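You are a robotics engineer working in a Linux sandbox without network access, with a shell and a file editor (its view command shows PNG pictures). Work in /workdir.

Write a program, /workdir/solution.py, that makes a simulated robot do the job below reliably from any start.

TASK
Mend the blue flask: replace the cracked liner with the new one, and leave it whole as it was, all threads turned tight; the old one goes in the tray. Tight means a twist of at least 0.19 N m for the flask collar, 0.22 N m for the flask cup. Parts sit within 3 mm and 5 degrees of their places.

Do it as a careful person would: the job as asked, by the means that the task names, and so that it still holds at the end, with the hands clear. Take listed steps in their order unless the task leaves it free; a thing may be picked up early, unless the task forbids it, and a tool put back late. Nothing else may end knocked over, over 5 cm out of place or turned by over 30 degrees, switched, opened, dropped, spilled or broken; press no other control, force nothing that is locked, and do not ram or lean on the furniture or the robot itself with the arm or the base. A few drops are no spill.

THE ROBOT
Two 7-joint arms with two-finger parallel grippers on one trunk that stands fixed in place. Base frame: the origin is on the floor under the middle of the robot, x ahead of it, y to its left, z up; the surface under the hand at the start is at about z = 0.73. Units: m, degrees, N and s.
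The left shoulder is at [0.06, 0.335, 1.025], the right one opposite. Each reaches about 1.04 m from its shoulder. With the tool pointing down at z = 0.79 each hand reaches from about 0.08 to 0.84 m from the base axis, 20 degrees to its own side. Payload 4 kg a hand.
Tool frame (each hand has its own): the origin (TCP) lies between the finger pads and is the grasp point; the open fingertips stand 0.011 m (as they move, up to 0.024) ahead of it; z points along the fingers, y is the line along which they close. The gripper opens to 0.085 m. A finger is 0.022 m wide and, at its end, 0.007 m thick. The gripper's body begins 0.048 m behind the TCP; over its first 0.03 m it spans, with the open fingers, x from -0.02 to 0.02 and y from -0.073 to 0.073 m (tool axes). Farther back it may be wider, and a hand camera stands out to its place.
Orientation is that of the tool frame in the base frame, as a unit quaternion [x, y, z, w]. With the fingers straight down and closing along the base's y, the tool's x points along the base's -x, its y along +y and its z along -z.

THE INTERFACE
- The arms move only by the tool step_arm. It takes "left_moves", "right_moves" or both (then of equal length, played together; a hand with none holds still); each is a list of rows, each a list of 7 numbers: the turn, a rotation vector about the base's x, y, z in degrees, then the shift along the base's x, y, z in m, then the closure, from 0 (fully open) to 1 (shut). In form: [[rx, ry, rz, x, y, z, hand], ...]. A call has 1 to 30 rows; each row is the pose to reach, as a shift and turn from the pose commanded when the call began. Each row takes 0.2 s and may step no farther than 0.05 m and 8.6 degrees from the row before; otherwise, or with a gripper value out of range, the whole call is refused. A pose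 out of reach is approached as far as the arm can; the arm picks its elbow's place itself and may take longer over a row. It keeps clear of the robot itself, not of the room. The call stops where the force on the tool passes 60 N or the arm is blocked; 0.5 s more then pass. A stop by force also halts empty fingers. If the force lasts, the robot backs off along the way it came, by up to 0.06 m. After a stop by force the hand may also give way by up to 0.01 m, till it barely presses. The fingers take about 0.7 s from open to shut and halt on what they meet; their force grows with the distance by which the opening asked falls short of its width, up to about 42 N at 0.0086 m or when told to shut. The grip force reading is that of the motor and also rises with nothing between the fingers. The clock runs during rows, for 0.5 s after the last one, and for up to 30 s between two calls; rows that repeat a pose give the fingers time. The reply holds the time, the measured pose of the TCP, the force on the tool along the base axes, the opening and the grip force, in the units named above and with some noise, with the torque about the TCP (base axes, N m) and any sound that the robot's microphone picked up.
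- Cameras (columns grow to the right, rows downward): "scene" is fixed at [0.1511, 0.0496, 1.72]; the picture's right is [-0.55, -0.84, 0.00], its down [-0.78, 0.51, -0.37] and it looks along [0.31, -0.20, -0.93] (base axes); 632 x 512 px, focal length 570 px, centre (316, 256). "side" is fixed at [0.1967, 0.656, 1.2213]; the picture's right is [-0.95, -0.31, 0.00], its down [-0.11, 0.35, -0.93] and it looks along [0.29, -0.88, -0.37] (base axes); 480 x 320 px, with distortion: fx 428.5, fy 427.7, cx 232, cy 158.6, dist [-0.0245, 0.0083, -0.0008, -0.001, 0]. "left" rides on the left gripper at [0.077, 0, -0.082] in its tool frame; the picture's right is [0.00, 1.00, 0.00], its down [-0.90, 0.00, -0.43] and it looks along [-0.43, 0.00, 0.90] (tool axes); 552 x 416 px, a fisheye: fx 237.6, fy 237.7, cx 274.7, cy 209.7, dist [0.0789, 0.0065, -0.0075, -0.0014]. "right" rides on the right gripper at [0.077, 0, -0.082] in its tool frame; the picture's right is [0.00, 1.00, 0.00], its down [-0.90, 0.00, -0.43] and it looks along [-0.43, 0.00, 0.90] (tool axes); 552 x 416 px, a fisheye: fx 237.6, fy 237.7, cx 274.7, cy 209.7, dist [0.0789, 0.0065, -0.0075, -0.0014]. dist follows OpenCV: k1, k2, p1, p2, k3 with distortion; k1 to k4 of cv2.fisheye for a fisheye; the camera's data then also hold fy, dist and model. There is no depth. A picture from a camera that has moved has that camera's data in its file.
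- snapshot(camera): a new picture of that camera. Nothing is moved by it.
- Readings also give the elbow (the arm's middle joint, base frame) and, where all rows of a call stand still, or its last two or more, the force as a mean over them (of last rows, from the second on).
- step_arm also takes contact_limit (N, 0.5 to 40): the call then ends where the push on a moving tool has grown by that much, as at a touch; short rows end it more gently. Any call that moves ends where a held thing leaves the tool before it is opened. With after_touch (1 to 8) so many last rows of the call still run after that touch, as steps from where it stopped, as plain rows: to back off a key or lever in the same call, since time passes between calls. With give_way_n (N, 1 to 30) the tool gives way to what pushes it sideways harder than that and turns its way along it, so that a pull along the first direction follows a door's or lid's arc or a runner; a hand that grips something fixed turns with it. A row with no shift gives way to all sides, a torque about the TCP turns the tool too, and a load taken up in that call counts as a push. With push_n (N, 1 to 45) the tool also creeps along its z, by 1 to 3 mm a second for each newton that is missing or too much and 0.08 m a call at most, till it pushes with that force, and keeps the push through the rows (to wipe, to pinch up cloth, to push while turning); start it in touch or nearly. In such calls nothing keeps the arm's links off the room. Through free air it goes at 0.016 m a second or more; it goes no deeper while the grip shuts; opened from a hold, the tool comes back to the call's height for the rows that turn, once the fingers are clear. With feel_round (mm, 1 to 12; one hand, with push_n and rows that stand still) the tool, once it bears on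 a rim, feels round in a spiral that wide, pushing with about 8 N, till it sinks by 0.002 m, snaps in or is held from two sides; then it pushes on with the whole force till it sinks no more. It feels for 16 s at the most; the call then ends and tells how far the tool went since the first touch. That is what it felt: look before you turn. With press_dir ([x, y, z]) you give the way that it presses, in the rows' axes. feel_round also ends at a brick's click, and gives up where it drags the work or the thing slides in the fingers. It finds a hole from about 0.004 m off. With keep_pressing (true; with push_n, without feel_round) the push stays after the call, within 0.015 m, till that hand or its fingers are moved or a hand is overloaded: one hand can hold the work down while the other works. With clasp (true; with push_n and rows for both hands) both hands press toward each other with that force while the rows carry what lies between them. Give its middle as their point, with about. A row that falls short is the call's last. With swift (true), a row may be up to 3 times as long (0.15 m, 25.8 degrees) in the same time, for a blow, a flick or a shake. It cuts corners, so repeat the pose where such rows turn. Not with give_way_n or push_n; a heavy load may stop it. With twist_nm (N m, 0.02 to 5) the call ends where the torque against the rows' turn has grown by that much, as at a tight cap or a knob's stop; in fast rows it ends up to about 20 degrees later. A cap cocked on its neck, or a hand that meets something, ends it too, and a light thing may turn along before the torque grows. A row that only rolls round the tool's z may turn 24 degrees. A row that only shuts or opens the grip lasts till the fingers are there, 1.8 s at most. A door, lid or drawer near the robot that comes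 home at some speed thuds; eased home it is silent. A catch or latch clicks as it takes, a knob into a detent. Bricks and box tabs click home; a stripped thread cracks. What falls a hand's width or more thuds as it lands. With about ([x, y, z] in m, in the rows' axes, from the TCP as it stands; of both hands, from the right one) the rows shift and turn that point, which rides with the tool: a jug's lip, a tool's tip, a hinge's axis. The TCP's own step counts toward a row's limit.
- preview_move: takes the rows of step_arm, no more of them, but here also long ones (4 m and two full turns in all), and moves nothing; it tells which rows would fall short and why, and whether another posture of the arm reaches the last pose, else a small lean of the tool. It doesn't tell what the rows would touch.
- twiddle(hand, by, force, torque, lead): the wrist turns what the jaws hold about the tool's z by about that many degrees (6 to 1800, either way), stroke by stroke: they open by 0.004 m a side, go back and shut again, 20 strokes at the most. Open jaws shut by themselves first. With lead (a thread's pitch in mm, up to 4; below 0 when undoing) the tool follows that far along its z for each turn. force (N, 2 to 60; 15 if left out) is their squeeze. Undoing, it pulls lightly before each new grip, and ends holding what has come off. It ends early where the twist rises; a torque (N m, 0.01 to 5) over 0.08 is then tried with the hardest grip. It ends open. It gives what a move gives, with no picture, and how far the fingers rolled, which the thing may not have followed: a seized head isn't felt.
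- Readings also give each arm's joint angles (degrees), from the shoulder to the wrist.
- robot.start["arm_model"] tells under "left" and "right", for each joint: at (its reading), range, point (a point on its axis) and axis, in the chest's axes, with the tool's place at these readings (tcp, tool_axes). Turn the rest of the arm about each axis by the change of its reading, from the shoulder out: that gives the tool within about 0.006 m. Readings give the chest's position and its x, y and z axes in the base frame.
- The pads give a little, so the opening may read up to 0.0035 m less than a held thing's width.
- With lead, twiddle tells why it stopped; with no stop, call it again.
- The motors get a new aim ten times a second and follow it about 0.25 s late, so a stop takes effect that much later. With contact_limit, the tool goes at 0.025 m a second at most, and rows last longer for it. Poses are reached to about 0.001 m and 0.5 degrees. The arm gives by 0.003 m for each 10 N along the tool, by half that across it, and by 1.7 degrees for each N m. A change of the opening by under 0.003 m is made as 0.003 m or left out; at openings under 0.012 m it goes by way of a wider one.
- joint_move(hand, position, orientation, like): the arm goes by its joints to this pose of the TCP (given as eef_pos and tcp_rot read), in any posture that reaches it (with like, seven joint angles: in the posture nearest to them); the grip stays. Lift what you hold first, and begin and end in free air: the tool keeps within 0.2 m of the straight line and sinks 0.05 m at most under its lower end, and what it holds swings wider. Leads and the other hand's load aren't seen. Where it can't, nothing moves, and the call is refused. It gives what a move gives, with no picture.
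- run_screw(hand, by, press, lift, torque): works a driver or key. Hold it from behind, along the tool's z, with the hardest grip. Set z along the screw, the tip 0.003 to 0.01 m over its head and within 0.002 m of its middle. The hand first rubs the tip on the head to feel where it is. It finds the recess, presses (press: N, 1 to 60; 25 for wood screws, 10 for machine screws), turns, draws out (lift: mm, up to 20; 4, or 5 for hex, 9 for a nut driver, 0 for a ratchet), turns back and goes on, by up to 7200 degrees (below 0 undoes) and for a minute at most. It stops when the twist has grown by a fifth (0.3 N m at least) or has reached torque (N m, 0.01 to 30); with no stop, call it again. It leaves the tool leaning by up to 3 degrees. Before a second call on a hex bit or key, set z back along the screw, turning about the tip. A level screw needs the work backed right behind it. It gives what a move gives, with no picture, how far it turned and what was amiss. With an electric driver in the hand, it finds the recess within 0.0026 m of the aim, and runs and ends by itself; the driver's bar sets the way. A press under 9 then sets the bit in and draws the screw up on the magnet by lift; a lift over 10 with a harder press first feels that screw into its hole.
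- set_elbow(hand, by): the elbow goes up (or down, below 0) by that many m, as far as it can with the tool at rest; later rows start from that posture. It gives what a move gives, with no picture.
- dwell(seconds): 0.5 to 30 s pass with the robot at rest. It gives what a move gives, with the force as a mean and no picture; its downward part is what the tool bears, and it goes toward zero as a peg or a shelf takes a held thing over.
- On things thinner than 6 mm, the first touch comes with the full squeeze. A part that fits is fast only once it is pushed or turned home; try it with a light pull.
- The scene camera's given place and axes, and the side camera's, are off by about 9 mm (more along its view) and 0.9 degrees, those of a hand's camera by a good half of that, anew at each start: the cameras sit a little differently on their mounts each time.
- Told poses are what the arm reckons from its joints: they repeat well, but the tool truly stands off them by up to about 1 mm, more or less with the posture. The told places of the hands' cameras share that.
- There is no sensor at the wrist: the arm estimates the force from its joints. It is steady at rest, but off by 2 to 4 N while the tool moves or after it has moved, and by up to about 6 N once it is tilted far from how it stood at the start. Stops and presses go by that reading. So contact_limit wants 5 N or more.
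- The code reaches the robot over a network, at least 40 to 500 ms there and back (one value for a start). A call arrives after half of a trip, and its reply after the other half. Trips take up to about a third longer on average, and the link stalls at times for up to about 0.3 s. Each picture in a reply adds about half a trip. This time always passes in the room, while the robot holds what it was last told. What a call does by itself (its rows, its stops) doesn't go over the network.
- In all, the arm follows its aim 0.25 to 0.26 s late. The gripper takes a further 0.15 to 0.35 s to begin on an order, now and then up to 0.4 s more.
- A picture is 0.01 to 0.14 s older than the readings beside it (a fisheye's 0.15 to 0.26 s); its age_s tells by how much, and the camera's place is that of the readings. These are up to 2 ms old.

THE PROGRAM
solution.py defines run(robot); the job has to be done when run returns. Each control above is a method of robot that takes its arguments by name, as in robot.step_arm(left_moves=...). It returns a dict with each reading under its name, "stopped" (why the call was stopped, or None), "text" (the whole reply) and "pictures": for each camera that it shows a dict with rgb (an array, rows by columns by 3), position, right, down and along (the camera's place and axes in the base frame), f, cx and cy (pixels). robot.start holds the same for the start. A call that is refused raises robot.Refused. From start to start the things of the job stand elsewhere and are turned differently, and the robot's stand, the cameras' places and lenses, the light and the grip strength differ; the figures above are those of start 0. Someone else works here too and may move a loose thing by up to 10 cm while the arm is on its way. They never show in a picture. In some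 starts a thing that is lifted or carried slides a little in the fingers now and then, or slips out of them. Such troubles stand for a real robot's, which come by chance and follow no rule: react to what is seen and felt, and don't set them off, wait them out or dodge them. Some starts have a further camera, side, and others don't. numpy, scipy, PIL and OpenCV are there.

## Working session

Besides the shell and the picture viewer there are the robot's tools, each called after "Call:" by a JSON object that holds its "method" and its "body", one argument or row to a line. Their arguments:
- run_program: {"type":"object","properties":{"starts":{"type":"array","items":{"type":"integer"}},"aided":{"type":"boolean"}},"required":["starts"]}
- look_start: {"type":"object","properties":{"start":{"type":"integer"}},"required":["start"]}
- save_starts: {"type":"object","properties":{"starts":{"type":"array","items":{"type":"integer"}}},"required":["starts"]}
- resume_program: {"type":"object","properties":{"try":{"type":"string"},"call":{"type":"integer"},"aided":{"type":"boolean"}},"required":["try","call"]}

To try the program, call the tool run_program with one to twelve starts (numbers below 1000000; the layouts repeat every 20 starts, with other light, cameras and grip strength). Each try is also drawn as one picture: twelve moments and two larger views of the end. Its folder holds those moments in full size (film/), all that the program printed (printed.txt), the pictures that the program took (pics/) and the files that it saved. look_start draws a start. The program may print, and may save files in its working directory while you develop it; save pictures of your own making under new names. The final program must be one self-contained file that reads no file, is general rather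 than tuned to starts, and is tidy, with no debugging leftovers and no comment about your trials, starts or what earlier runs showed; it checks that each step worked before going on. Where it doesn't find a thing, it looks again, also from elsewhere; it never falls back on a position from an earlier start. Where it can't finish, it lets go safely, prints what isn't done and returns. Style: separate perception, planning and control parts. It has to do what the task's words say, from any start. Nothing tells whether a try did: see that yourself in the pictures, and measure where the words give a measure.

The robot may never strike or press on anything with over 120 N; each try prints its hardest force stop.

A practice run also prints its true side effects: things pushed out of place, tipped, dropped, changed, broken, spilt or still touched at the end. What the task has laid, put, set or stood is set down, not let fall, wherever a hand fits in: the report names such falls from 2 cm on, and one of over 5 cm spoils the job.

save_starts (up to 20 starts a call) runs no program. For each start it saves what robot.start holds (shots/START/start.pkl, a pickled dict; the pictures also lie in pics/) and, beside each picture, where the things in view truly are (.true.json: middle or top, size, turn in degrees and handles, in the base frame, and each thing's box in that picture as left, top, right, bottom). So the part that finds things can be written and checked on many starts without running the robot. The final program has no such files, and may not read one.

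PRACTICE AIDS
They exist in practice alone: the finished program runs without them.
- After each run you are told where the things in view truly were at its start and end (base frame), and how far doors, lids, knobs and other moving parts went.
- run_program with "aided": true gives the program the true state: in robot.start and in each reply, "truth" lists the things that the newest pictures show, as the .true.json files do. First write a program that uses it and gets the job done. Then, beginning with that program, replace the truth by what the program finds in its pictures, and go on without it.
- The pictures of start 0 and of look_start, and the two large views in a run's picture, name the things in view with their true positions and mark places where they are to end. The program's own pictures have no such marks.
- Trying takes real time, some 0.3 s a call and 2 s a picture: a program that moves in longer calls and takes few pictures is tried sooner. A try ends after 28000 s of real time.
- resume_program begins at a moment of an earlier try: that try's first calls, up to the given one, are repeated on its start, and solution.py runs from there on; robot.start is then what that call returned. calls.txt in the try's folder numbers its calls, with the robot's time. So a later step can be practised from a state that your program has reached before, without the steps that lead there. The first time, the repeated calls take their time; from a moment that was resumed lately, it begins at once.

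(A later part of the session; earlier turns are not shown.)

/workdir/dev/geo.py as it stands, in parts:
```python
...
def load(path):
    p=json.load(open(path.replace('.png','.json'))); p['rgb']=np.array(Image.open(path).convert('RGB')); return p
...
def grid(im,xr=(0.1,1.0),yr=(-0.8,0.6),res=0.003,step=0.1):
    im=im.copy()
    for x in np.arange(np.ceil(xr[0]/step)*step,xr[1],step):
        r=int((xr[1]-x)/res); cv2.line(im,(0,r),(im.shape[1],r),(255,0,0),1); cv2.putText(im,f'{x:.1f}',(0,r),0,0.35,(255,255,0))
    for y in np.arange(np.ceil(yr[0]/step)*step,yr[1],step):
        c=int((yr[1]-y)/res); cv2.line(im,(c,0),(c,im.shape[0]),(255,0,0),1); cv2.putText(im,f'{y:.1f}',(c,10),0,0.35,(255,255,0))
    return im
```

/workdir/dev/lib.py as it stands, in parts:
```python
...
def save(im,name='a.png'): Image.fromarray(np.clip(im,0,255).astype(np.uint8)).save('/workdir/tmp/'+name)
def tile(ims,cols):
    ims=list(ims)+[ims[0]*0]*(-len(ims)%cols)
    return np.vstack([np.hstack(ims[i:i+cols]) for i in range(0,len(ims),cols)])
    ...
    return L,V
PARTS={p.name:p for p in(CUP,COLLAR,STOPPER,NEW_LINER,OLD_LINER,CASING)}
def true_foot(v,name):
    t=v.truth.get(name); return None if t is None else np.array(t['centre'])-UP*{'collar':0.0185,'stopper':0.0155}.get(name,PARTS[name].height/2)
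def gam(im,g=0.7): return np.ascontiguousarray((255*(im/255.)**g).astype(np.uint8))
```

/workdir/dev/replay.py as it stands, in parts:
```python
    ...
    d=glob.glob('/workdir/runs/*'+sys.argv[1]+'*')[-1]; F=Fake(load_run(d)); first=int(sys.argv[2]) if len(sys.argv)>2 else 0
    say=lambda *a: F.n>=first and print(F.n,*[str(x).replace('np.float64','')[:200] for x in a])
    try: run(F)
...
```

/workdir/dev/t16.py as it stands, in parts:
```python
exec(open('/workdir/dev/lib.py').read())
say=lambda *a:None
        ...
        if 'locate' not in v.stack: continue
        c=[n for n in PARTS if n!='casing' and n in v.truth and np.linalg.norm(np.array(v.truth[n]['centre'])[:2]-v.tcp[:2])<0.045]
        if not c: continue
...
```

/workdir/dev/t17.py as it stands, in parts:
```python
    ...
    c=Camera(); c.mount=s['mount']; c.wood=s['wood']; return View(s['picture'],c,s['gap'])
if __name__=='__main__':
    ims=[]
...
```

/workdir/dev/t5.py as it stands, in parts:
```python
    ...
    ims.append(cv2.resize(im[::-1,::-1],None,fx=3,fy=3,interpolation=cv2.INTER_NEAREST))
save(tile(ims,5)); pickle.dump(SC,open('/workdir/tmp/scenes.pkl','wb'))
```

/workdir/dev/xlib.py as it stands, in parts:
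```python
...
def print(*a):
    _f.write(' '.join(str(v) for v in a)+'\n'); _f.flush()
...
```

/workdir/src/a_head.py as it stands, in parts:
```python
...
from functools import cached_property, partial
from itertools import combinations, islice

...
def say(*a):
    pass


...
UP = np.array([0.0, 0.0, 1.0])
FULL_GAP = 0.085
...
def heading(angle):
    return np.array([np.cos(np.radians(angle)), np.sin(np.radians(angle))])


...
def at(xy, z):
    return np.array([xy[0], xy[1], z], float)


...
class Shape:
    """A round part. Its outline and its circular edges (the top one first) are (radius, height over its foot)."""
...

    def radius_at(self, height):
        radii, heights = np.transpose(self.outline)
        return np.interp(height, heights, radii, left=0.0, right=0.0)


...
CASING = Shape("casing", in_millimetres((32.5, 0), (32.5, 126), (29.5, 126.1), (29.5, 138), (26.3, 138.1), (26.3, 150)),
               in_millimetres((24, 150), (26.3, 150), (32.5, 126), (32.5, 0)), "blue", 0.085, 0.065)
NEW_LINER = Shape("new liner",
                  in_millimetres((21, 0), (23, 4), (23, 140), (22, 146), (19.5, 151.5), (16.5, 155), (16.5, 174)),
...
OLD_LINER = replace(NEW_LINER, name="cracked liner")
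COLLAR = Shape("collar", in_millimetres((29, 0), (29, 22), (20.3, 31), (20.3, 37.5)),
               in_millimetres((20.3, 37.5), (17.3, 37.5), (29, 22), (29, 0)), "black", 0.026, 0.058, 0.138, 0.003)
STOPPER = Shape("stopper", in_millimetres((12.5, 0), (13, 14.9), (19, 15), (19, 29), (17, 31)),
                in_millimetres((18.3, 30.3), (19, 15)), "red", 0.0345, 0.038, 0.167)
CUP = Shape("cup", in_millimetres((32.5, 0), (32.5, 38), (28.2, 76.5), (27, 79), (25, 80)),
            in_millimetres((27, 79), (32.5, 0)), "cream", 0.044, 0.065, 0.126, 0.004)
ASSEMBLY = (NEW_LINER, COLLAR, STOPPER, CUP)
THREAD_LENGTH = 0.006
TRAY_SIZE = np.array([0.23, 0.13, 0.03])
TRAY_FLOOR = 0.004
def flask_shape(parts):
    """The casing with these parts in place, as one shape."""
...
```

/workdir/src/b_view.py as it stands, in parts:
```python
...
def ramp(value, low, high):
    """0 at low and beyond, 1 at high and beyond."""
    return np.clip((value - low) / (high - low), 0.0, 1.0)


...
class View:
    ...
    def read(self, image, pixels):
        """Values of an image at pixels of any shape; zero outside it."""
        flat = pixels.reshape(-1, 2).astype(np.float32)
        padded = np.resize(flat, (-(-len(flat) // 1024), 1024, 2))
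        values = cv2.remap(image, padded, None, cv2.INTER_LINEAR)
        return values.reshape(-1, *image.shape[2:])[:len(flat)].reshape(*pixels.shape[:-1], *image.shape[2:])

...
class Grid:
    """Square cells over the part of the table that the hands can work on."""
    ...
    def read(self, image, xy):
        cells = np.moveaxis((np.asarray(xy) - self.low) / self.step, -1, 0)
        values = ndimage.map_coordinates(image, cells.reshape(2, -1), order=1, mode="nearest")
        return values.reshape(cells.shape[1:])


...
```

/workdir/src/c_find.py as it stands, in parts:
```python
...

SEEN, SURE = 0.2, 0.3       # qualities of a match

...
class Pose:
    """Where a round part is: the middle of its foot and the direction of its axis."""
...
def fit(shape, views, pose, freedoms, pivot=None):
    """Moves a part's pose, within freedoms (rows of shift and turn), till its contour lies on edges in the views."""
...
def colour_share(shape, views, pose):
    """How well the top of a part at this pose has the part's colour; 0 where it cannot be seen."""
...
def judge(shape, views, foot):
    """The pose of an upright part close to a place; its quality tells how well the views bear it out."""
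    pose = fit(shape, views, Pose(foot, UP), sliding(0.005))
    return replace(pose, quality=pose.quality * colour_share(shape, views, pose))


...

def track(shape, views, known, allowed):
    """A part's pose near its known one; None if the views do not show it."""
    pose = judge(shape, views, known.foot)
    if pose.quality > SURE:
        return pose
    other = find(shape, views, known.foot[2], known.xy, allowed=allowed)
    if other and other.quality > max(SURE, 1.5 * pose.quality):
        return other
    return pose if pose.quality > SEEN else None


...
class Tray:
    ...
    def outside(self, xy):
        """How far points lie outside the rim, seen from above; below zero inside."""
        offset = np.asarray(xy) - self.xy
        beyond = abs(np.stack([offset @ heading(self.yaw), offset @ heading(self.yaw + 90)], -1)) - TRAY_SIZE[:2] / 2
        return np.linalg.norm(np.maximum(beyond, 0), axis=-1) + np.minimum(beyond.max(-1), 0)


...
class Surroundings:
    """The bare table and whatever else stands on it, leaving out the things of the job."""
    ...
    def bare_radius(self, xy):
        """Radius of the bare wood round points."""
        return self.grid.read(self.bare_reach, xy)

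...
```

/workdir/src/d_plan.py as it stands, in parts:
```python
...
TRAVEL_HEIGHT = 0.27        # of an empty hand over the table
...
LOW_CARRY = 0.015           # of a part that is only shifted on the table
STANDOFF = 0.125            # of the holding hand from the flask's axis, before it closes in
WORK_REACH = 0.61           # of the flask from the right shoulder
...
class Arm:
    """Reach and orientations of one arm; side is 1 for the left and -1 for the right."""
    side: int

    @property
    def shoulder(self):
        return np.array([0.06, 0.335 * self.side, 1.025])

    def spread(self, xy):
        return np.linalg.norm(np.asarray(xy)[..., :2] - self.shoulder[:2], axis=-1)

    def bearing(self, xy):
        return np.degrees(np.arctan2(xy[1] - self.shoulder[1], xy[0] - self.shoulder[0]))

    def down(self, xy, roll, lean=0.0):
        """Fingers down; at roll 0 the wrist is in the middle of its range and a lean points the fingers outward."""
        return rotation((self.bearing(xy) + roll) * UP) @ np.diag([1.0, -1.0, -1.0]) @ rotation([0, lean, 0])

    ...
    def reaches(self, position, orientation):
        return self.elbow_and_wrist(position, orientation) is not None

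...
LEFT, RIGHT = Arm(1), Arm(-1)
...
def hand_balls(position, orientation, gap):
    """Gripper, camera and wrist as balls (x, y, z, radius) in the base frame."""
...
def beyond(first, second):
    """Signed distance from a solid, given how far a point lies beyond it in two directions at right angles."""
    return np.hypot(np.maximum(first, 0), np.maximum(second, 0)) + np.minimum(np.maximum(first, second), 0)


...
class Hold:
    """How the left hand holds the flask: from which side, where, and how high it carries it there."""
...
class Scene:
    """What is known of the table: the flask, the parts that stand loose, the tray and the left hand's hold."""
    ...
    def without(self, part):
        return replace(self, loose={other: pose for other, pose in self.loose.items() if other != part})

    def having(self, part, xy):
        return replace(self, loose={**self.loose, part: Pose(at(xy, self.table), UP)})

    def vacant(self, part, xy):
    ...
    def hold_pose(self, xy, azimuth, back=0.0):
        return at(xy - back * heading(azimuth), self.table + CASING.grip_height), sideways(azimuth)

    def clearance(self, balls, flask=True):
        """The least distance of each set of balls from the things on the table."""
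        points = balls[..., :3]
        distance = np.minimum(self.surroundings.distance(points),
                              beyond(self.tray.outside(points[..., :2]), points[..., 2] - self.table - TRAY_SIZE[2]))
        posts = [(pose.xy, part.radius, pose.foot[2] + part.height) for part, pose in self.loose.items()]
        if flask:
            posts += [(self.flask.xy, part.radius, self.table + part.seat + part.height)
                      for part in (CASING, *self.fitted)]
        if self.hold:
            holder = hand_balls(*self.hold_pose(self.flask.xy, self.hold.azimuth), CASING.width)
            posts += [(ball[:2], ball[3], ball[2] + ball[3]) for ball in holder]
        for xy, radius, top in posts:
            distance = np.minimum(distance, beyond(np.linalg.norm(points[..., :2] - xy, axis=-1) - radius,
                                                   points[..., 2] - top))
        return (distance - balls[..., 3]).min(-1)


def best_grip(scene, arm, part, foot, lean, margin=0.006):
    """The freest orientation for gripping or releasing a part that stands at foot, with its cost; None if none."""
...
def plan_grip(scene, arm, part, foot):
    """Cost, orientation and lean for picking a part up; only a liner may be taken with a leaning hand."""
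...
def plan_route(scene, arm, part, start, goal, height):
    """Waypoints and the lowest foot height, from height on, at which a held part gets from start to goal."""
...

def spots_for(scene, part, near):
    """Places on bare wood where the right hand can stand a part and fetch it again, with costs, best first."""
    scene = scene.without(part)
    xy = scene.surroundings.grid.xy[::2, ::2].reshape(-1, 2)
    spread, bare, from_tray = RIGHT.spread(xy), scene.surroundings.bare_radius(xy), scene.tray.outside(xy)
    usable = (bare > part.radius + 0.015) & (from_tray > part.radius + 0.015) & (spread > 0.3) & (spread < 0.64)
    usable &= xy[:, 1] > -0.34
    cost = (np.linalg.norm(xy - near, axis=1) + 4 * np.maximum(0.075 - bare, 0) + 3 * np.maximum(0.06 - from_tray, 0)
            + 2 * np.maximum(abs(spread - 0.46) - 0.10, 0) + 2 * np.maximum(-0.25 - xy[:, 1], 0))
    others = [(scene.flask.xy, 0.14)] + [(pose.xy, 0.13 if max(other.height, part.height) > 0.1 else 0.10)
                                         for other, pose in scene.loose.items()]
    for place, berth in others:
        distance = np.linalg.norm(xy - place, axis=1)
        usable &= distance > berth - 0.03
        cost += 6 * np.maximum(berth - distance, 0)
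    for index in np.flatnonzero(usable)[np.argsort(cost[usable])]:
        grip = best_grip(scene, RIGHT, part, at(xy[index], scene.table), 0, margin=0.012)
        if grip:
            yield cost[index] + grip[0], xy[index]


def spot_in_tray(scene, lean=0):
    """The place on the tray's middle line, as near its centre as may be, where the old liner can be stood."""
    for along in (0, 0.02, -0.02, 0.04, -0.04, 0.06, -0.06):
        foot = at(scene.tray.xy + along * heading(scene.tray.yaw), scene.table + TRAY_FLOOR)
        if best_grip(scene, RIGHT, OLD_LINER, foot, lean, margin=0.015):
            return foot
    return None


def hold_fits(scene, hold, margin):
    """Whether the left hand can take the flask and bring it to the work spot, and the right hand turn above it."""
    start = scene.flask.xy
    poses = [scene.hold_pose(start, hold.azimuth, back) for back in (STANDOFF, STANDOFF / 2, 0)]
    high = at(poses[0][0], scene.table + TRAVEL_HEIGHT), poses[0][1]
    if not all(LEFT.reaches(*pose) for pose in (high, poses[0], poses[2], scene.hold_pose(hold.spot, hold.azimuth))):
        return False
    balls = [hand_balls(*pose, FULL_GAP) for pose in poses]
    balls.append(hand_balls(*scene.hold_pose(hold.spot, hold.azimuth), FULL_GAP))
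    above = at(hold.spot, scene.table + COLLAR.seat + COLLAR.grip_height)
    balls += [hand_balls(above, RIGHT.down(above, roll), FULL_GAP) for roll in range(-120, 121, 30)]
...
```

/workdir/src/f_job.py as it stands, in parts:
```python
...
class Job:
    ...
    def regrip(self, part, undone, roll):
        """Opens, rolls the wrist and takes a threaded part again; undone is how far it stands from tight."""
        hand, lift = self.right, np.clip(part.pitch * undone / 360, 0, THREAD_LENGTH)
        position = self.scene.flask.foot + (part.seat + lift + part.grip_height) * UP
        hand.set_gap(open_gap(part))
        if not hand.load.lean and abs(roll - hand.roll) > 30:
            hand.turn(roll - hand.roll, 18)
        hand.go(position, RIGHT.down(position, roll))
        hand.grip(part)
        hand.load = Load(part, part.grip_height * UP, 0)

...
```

```bash
cd /workdir && cp -r src tmp/src_v1 && python - <<'EOF'
def sub(p,a,b):
    s=open(p).read(); assert s.count(a)==1,(p,a,s.count(a)); open(p,'w').write(s.replace(a,b))
A='src/a_head.py'; C='src/c_find.py'; D='src/d_plan.py'; E='src/e_control.py'
sub(A,'''NEW_LINER = Shape(''','''BARREL = replace(CASING, outline=CASING.outline[:2], rings=CASING.rings[2:])    # what the cup leaves in view
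NEW_LINER = Shape(''')
sub(A,'''ASSEMBLY = (NEW_LINER, COLLAR, STOPPER, CUP)
''','''ASSEMBLY = (NEW_LINER, COLLAR, STOPPER, CUP)
PARTS = (OLD_LINER, *ASSEMBLY)
''')
sub(A,'''    def radius_at(self, height):''','''    @property
    def thread(self):
        """How far over its place the part rests before it is screwed on."""
        return 0.006 if self.pitch else 0.0

    def radius_at(self, height):''')
sub(A,"THREAD_LENGTH = 0.006\n","")
sub(C,"SEEN, SURE = 0.2, 0.3 ","SEEN, SURE = 0.2, 0.35")
sub(C,"pose.quality * colour_share(shape, views, pose))","pose.quality * ramp(colour_share(shape, views, pose), 0.0, 0.7))")
sub(C,'''def track(shape''','''def fit_slide(shape, view, pose, pivot, hinge):
    """The pose of a held part, which may have sunk between the fingers and turned about the line between them."""
    return fit(shape, [view], pose, [(0, 0, 0.012, 0, 0, 0), (0, 0, 0, *(14 * hinge))], pivot)


def track(shape''')

s=open(D).read()
a=s.index('def spots_for'); 
s=s[:a]+'''def spots_for(scene, part, near):
    """Places on bare wood where the right hand can stand a part and fetch it again, with costs, best first."""
    scene = scene.without(part)
    xy = scene.surroundings.grid.xy[::2, ::2].reshape(-1, 2)
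    spread, bare, from_tray = RIGHT.spread(xy), scene.surroundings.bare_radius(xy), scene.tray.outside(xy)
    usable = (bare > part.radius + 0.015) & (from_tray > part.radius + 0.015) & (spread > 0.3) & (spread < 0.64)
    usable &= xy[:, 1] > -0.34
    cost = (np.linalg.norm(xy - near, axis=1) + 4 * np.maximum(0.075 - bare, 0) + 3 * np.maximum(0.06 - from_tray, 0)
            + 2 * np.maximum(abs(spread - 0.46) - 0.10, 0) + 2 * np.maximum(-0.25 - xy[:, 1], 0))
    others = [(scene.flask.xy, 0.14)] + [(pose.xy, 0.13 if max(other.height, part.height) > 0.1 else 0.10)
                                         for other, pose in scene.loose.items()]
    for place, berth in others:
        distance = np.linalg.norm(xy - place, axis=1)
        usable &= distance > berth - 0.03
        cost += 6 * np.maximum(berth - distance, 0)
    if scene.hold:
        for ball in scene.approach(scene.flask.xy, scene.hold.azimuth):
            usable &= beyond(np.linalg.norm(xy - ball[:2], axis=1) - part.radius,
                             ball[2] - scene.table - part.height) > ball[3] + 0.01
    for index in np.flatnonzero(usable)[np.argsort(cost[usable])]:
        grip = best_grip(scene, RIGHT, part, at(xy[index], scene.table), 0, margin=0.012)
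        if grip:
            yield cost[index] + grip[0], xy[index]


def spots_in_tray(scene):
    """Places on the tray's middle line where the right hand can stand the old liner, from the centre out."""
    for along in (0, 0.02, -0.02, 0.04, -0.04, 0.06, -0.06):
        xy = scene.tray.xy + along * heading(scene.tray.yaw)
        if best_grip(scene, RIGHT, OLD_LINER, scene.ground(xy), 0, margin=0.015):
            yield xy


def plan_set_down(scene, arm, load, wish):
    """Foot and hand orientation for standing a held part: as wished, in the tray if it belongs there, or nearby."""
    places = chain([] if wish is None else [wish], spots_in_tray(scene) if load.part is OLD_LINER else [],
                   (xy for _, xy in spots_for(scene, load.part, scene.flask.xy)))
    for xy in places:
        grip = best_grip(scene, arm, load.part, scene.ground(xy), load.lean)
        if grip:
            return scene.ground(xy), grip[1]
    return None


def side_is_free(scene, xy, azimuth, margin):
    """Whether the left hand can come down beside a place and close in on it from an azimuth."""
    position, orientation = scene.hold_pose(xy, azimuth, STANDOFF)
    stations = (at(position, scene.table + TRAVEL_HEIGHT), position, scene.hold_pose(xy, azimuth)[0])
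    return (all(LEFT.reaches(station, orientation) for station in stations)
            and scene.clearance(scene.approach(xy, azimuth), flask=False) > margin)


def way_is_free(scene, hold, margin):
    """Whether the left hand can carry the flask straight to the hold's spot."""
    rim = np.column_stack([CASING.radius * heading(np.arange(0, 360, 30)).T, np.zeros((12, 2))])
    carried = [np.vstack([hand_balls(*scene.hold_pose(xy, hold.azimuth), FULL_GAP), rim + (*xy, scene.table, 0),
                          rim + (*xy, scene.table + 0.1, 0)]) + (0, 0, hold.lift, 0)
               for xy in np.linspace(scene.flask.xy, hold.spot, 20)]
    room = replace(scene, hold=None).clearance(np.array(carried), flask=False)
    return room.min() > min(margin, 0.01, room[0] - 0.002, room[-1] - 0.002)


def hold_fits(scene, hold, margin):
    """Whether the left hand can take the flask and bring it to the work spot, and the right hand turn above it."""
    if not all(side_is_free(scene, xy, hold.azimuth, margin) for xy in (scene.flask.xy, hold.spot)):
        return False
    above = at(hold.spot, scene.table + COLLAR.seat + COLLAR.grip_height)
    turning = np.vstack([hand_balls(above, RIGHT.down(above, roll), FULL_GAP) for roll in range(-120, 121, 30)])
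    return scene.clearance(turning, flask=False) > margin and (not hold.lift or way_is_free(scene, hold, margin))


def possible_holds(scene, margin):
    """Ways to hold the flask at the few nearest spots that suit both hands."""
    start = scene.flask.xy
    xy = scene.surroundings.grid.xy[::2, ::2].reshape(-1, 2)
    xy = xy[(abs(RIGHT.spread(xy) - 0.48) < WORK_REACH - 0.50) & (scene.surroundings.bare_radius(xy) > 0.06)
            & (scene.tray.outside(xy) > 0.045) & (np.linalg.norm(xy - start, axis=1) > 0.02)]
    spots = list(xy[np.argsort(np.linalg.norm(xy - start, axis=1))])
    if 0.33 < RIGHT.spread(start) < WORK_REACH:
        spots.insert(0, start)
    azimuths = [azimuth for azimuth in range(-105, -44, 10) if side_is_free(scene, start, azimuth, margin)]
    taken = []
    for spot in spots[:120]:
        if len(taken) == 3 or any(np.linalg.norm(spot - other) < 0.06 for other in taken):
            continue
        holds = []
        for azimuth in azimuths:
            ways = (Hold(azimuth, spot, lift) for lift in ((0.0,) if spot is start else FLASK_LIFTS))
            holds += [next((hold for hold in ways if hold_fits(scene, hold, margin)), None)]
        if any(holds):
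            taken.append(spot)
            yield from filter(None, holds)


def plan_clearing(scene, hold, part, margin):
    """Cost, arm and place for getting a part out of the hold's way and into the right hand's reach."""
    foot, working = scene.loose[part].foot, scene.held(hold)

    def harmless(xy):
        return hold_fits(replace(scene, loose={}).having(part, xy), hold, margin + 0.005)

    grip = plan_grip(working, RIGHT, part, foot)
    if grip and RIGHT.spread(foot) < 0.68 and harmless(foot):
        return grip[0], None, foot[:2]
    grips = {arm: plan_grip(scene, arm, part, foot) for arm in (LEFT, RIGHT)}
    arms = sorted((arm for arm in grips if grips[arm]), key=lambda arm: grips[arm][0])
    for cost, xy in islice(spots_for(working, part, (foot[:2] + hold.spot) / 2), 60):
        if np.linalg.norm(xy - scene.flask.xy) < 0.11 or not harmless(xy):
            continue
        for arm in arms:
            if best_grip(scene, arm, part, scene.ground(xy), grips[arm][2]):
                route = plan_route(scene, arm, part, foot[:2], xy, foot[2] + LOW_CARRY)
                if route:
                    return 0.1 + cost + grips[arm][0] + 5 * (route[1] - scene.table), arm, xy
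    return None


def plan_around(scene, hold, margin):
    """The cost of working with a hold, and the moves (part, arm, place) that must come first; None if it won't do."""
    cost, moves = 0.002 * abs(hold.azimuth + 75), []
    if hold.lift:
        cost += 0.25 + 2 * hold.lift + np.linalg.norm(hold.spot - scene.flask.xy)
    for part in (part for part in ASSEMBLY if part in scene.loose):
        clearing = plan_clearing(scene, hold, part, margin)
        if clearing is None:
            return None
        price, arm, place = clearing
        cost, scene = cost + price, scene.having(part, place)
        moves += [(part, arm, place)] if arm else []
    if OLD_LINER in scene.fitted:
        working = scene.held(hold)
        cost += 0.5 * (next(spots_in_tray(working), None) is None)
        for part in scene.fitted[:0:-1]:
            price, place = next(spots_for(working, part, hold.spot), (2.0, hold.spot))
            cost, working = cost + 0.5 * price, working.having(part, place)
    return cost, moves


def plan_work(scene):
    """The cheapest hold with the moves that must come first; None if there is none."""
    fixed = replace(scene, loose={part: pose for part, pose in scene.loose.items() if part not in ASSEMBLY})
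    for margin in (0.012, 0.004):
        plans = [(hold, plan_around(scene, hold, margin)) for hold in possible_holds(fixed, margin)]
        plans = [(plan[0], hold, plan[1]) for hold, plan in plans if plan]
        if plans:
            say('plan', margin, len(plans), min(plan[0] for plan in plans))
            return min(plans, key=lambda plan: plan[0])[1:]
    return None


def plan_return(scene, home):
    """How the held flask can be brought back to a place; None if the way is not free."""
    ways = (Hold(scene.hold.azimuth, home, lift) for lift in FLASK_LIFTS)
    if not side_is_free(replace(scene, hold=None), home, scene.hold.azimuth, 0.0):
        return None
    return next((way for way in ways if way_is_free(scene, way, 0.004)), None)
'''
open(D,'w').write(s)
sub(D,'''STANDOFF = 0.125''','''FLASK_LIFTS = (0.015, 0.05)
STANDOFF = 0.125''')
sub(D,'''        return replace(self, loose={**self.loose, part: Pose(at(xy, self.table), UP)})
''','''        return replace(self, loose={**self.loose, part: Pose(self.ground(xy), UP)})

    def held(self, hold):
        return replace(self, hold=hold, flask=Pose(self.ground(hold.spot), UP))

    def in_tray(self, xy):
        return self.tray.outside(xy[:2]) < 0

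    def ground(self, xy):
        return at(xy, self.table + TRAY_FLOOR * self.in_tray(xy))
''')
sub(D,'''    def clearance(self, balls''','''    def approach(self, xy, azimuth):
        """The balls that the left hand sweeps as it closes in on a place."""
        return np.vstack([hand_balls(*self.hold_pose(xy, azimuth, back), FULL_GAP)
                          for back in np.linspace(0, STANDOFF, 4)])

    def clearance(self, balls''')
sub(A,"from itertools import combinations, islice","from itertools import chain, combinations, islice")
EOF
sed -i "s/^PARTS={p.name/_P=PARTS; PARTS_={p.name/; s/,PARTS\[name\]/,PARTS_[name]/" dev/lib.py; sed -i 's/PARTS\[/PARTS_[/g; s/in PARTS /in PARTS_ /g' dev/t1[2-8].py
cat > dev/t6.py <<'EOF'
exec(open('/workdir/dev/lib.py').read())
SC=pickle.load(open('/workdir/tmp/scenes.pkl','rb'))
def scene_of(k):
    d,txy,tyaw,f,n=SC[k]; S=Surroundings.__new__(Surroundings); S.__dict__.update(d); S.grid=Grid(0.01)
    return Scene(S,Tray(txy,tyaw),Pose(at(f,S.table),UP),[OLD_LINER,COLLAR,STOPPER,CUP],{NEW_LINER:Pose(at(n,S.table),UP)})
def px(xy): return (int((0.66-xy[1])*300),int((0.92-xy[0])*300))
def show(sc,plan):
    S=sc.surroundings
    im=np.dstack([np.clip(S.heights,0,1)*500+(S.heights>0)*60,(S.bare_reach>0)*70.,(sc.tray.outside(S.grid.xy)<0)*155.])
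    im=np.ascontiguousarray(cv2.resize(im[::-1,::-1],None,fx=3,fy=3,interpolation=cv2.INTER_NEAREST).clip(0,255).astype(np.uint8))
    cv2.circle(im,px(sc.flask.xy),10,(90,90,255),1); n=sc.loose[NEW_LINER].xy; cv2.circle(im,px(n),7,(255,255,255),1)
    if not plan: return im,'NONE',None
    hold,moves=plan; arm,place=moves[0][1:] if moves else (None,n); txt=f'az {hold.azimuth} lift {hold.lift} arm {arm and arm.side}'
    if arm:
        w,z=plan_route(sc,arm,NEW_LINER,n,place,sc.table+0.015); txt+=f' z {z-sc.table:.3f} lean {plan_grip(sc,arm,NEW_LINER,at(n,sc.table))[2]}'
        for a,b in zip([n]+w,w): cv2.line(im,px(a),px(b),(255,255,255))
    w=sc.held(hold).having(NEW_LINER,place)
    for b in hand_balls(*w.hold_pose(hold.spot,hold.azimuth),0.065): cv2.circle(im,px(b),int(b[3]*300),(160,160,160),1)
    cv2.circle(im,px(hold.spot),10,(90,90,255),-1); cv2.circle(im,px(place),7,(255,255,255),-1)
    for part,col in((CUP,(255,230,150)),(STOPPER,(255,0,0)),(COLLAR,(0,0,0))):
        c,xy=next(spots_for(w,part,hold.spot),(None,None))
        if c is None: txt+=' NOPARK'; continue
        w=replace(w,fitted=w.fitted[:-1]); r=plan_route(w,RIGHT,part,hold.spot,xy,w.table+flask_shape(w.fitted).height+0.025)
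        w=w.having(part,xy); cv2.circle(im,px(xy),int(part.radius*300),col,-1); txt+=f' {c:.2f}{"" if r else " NOROUTE"}'
    w=replace(w,fitted=[]); t=next(spots_in_tray(w),None)
    if t is None: txt+=' NOTRAY'
    else:
        cv2.circle(im,px(t),7,(200,140,0),-1); r=plan_route(w,RIGHT,OLD_LINER,hold.spot,t[:2],w.table+0.175); txt+='' if r else ' NOOLDROUTE'; w=w.having(OLD_LINER,t[:2])
    g=plan_grip(w,RIGHT,NEW_LINER,at(place,w.table)); r=plan_route(w,RIGHT,NEW_LINER,place,hold.spot,w.table+0.175)
    txt+=f' new lean {g and g[2]}{"" if r else " NONEWROUTE"} R {RIGHT.spread(place):.3f}'
    if hold.lift:
        back=plan_return(replace(w,loose={OLD_LINER:w.loose[OLD_LINER]} if t is not None else {},fitted=list(ASSEMBLY)),sc.flask.xy); txt+=f' back {back.lift if back else "NOBACK"}'
    return im,txt.replace('np.float64',''),w
if __name__=='__main__':
    ims=[]; say=lambda *a:None
    for k in range(20):
        sc=scene_of(k); t0=time.time(); plan=plan_work(sc); t=time.time()-t0
        im,txt,w=show(sc,plan)
        if w:
            t0=time.time(); again=plan_work(replace(w,hold=None)); txt+=f' | again {time.time()-t0:.1f}s '+(f'{again[0].azimuth} {again[0].lift} {[m[0].name for m in again[1]]}' if again else 'NONE')
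        print(k,'%.1fs'%t,txt); cv2.putText(im,str(k),(180,232),0,0.6,(0,255,255),2); ims.append(im)
    save(tile(ims,5))
EOF
sed -i 's/THREAD_LENGTH/part.thread/g' src/f_job.py; python dev/t6.py
```

```text
0 0.9s az -95 lift 0.0 arm None 0.15 0.17 0.21 new lean 12 R 0.619 | again 0.9s -95 0.0 []
1 0.4s az -85 lift 0.0 arm None 0.15 0.32 0.33 new lean 0 R 0.581 | again 0.5s -85 0.0 []
2 0.6s az -75 lift 0.015 arm 1 z 0.015 lean 0 0.15 0.17 0.22 new lean 0 R 0.534 back 0.015 | again 0.7s -75 0.0 []
3 0.8s az -85 lift 0.0 arm None 0.22 0.19 0.24 new lean 0 R 0.586 | again 0.7s -95 0.0 []
4 0.6s az -75 lift 0.015 arm 1 z 0.015 lean 12 0.29 0.36 0.37 new lean 0 R 0.435 back 0.015 | again 0.4s -75 0.0 []
5 0.4s az -85 lift 0.015 arm None 0.14 0.18 0.27 new lean 0 R 0.509 back 0.015 | again 7.0s -85 0.0 []
6 0.8s az -75 lift 0.0 arm -1 z 0.015 lean 24 0.17 0.39 0.42 new lean 0 R 0.553 | again 3.6s -75 0.0 []
7 0.8s az -85 lift 0.0 arm 1 z 0.015 lean 0 0.15 0.23 0.26 new lean 0 R 0.528 | again 1.6s -85 0.0 []
8 0.8s az -105 lift 0.0 arm 1 z 0.015 lean 0 0.16 0.24 0.24 new lean 0 R 0.542 | again 0.7s -105 0.0 []
9 0.5s az -75 lift 0.0 arm None 0.14 0.15 0.32 new lean 12 R 0.668 | again 0.8s -75 0.0 []
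10 0.6s az -95 lift 0.0 arm 1 z 0.015 lean 0 0.14 0.19 0.24 new lean 0 R 0.560 | again 0.3s -95 0.0 []
11 0.9s az -95 lift 0.015 arm 1 z 0.015 lean 0 0.25 0.28 0.38 new lean 0 R 0.535 back 0.015 | again 1.3s -95 0.0 []
12 0.4s az -75 lift 0.0 arm None 0.17 0.19 0.27 new lean 0 R 0.430 | again 0.2s -75 0.0 []
13 0.6s az -75 lift 0.015 arm 1 z 0.015 lean 0 0.27 0.27 0.29 new lean 0 R 0.496 back 0.015 | again 0.3s -75 0.0 []
14 1.1s az -85 lift 0.015 arm 1 z 0.015 lean 0 0.23 0.27 0.27 new lean 0 R 0.558 back 0.015 | again 0.6s -85 0.0 []
15 0.8s az -85 lift 0.0 arm 1 z 0.015 lean 0 0.15 0.27 0.33 new lean 0 R 0.590 | again 6.9s -85 0.0 []
16 0.7s az -95 lift 0.0 arm 1 z 0.015 lean 0 0.17 0.35 0.36 new lean 0 R 0.550 | again 0.5s -95 0.0 []
17 0.7s az -95 lift 0.015 arm 1 z 0.015 lean 0 0.15 0.30 0.40 new lean 0 R 0.552 back 0.015 | again 0.5s -95 0.0 []
18 0.7s az -85 lift 0.015 arm None 0.25 0.28 0.43 new lean 0 R 0.513 back 0.015 | again 0.6s -85 0.0 []
19 0.7s az -105 lift 0.0 arm 1 z 0.015 lean 0 0.15 0.23 0.28 new lean 0 R 0.552 | again 1.4s -105 0.0 []
```

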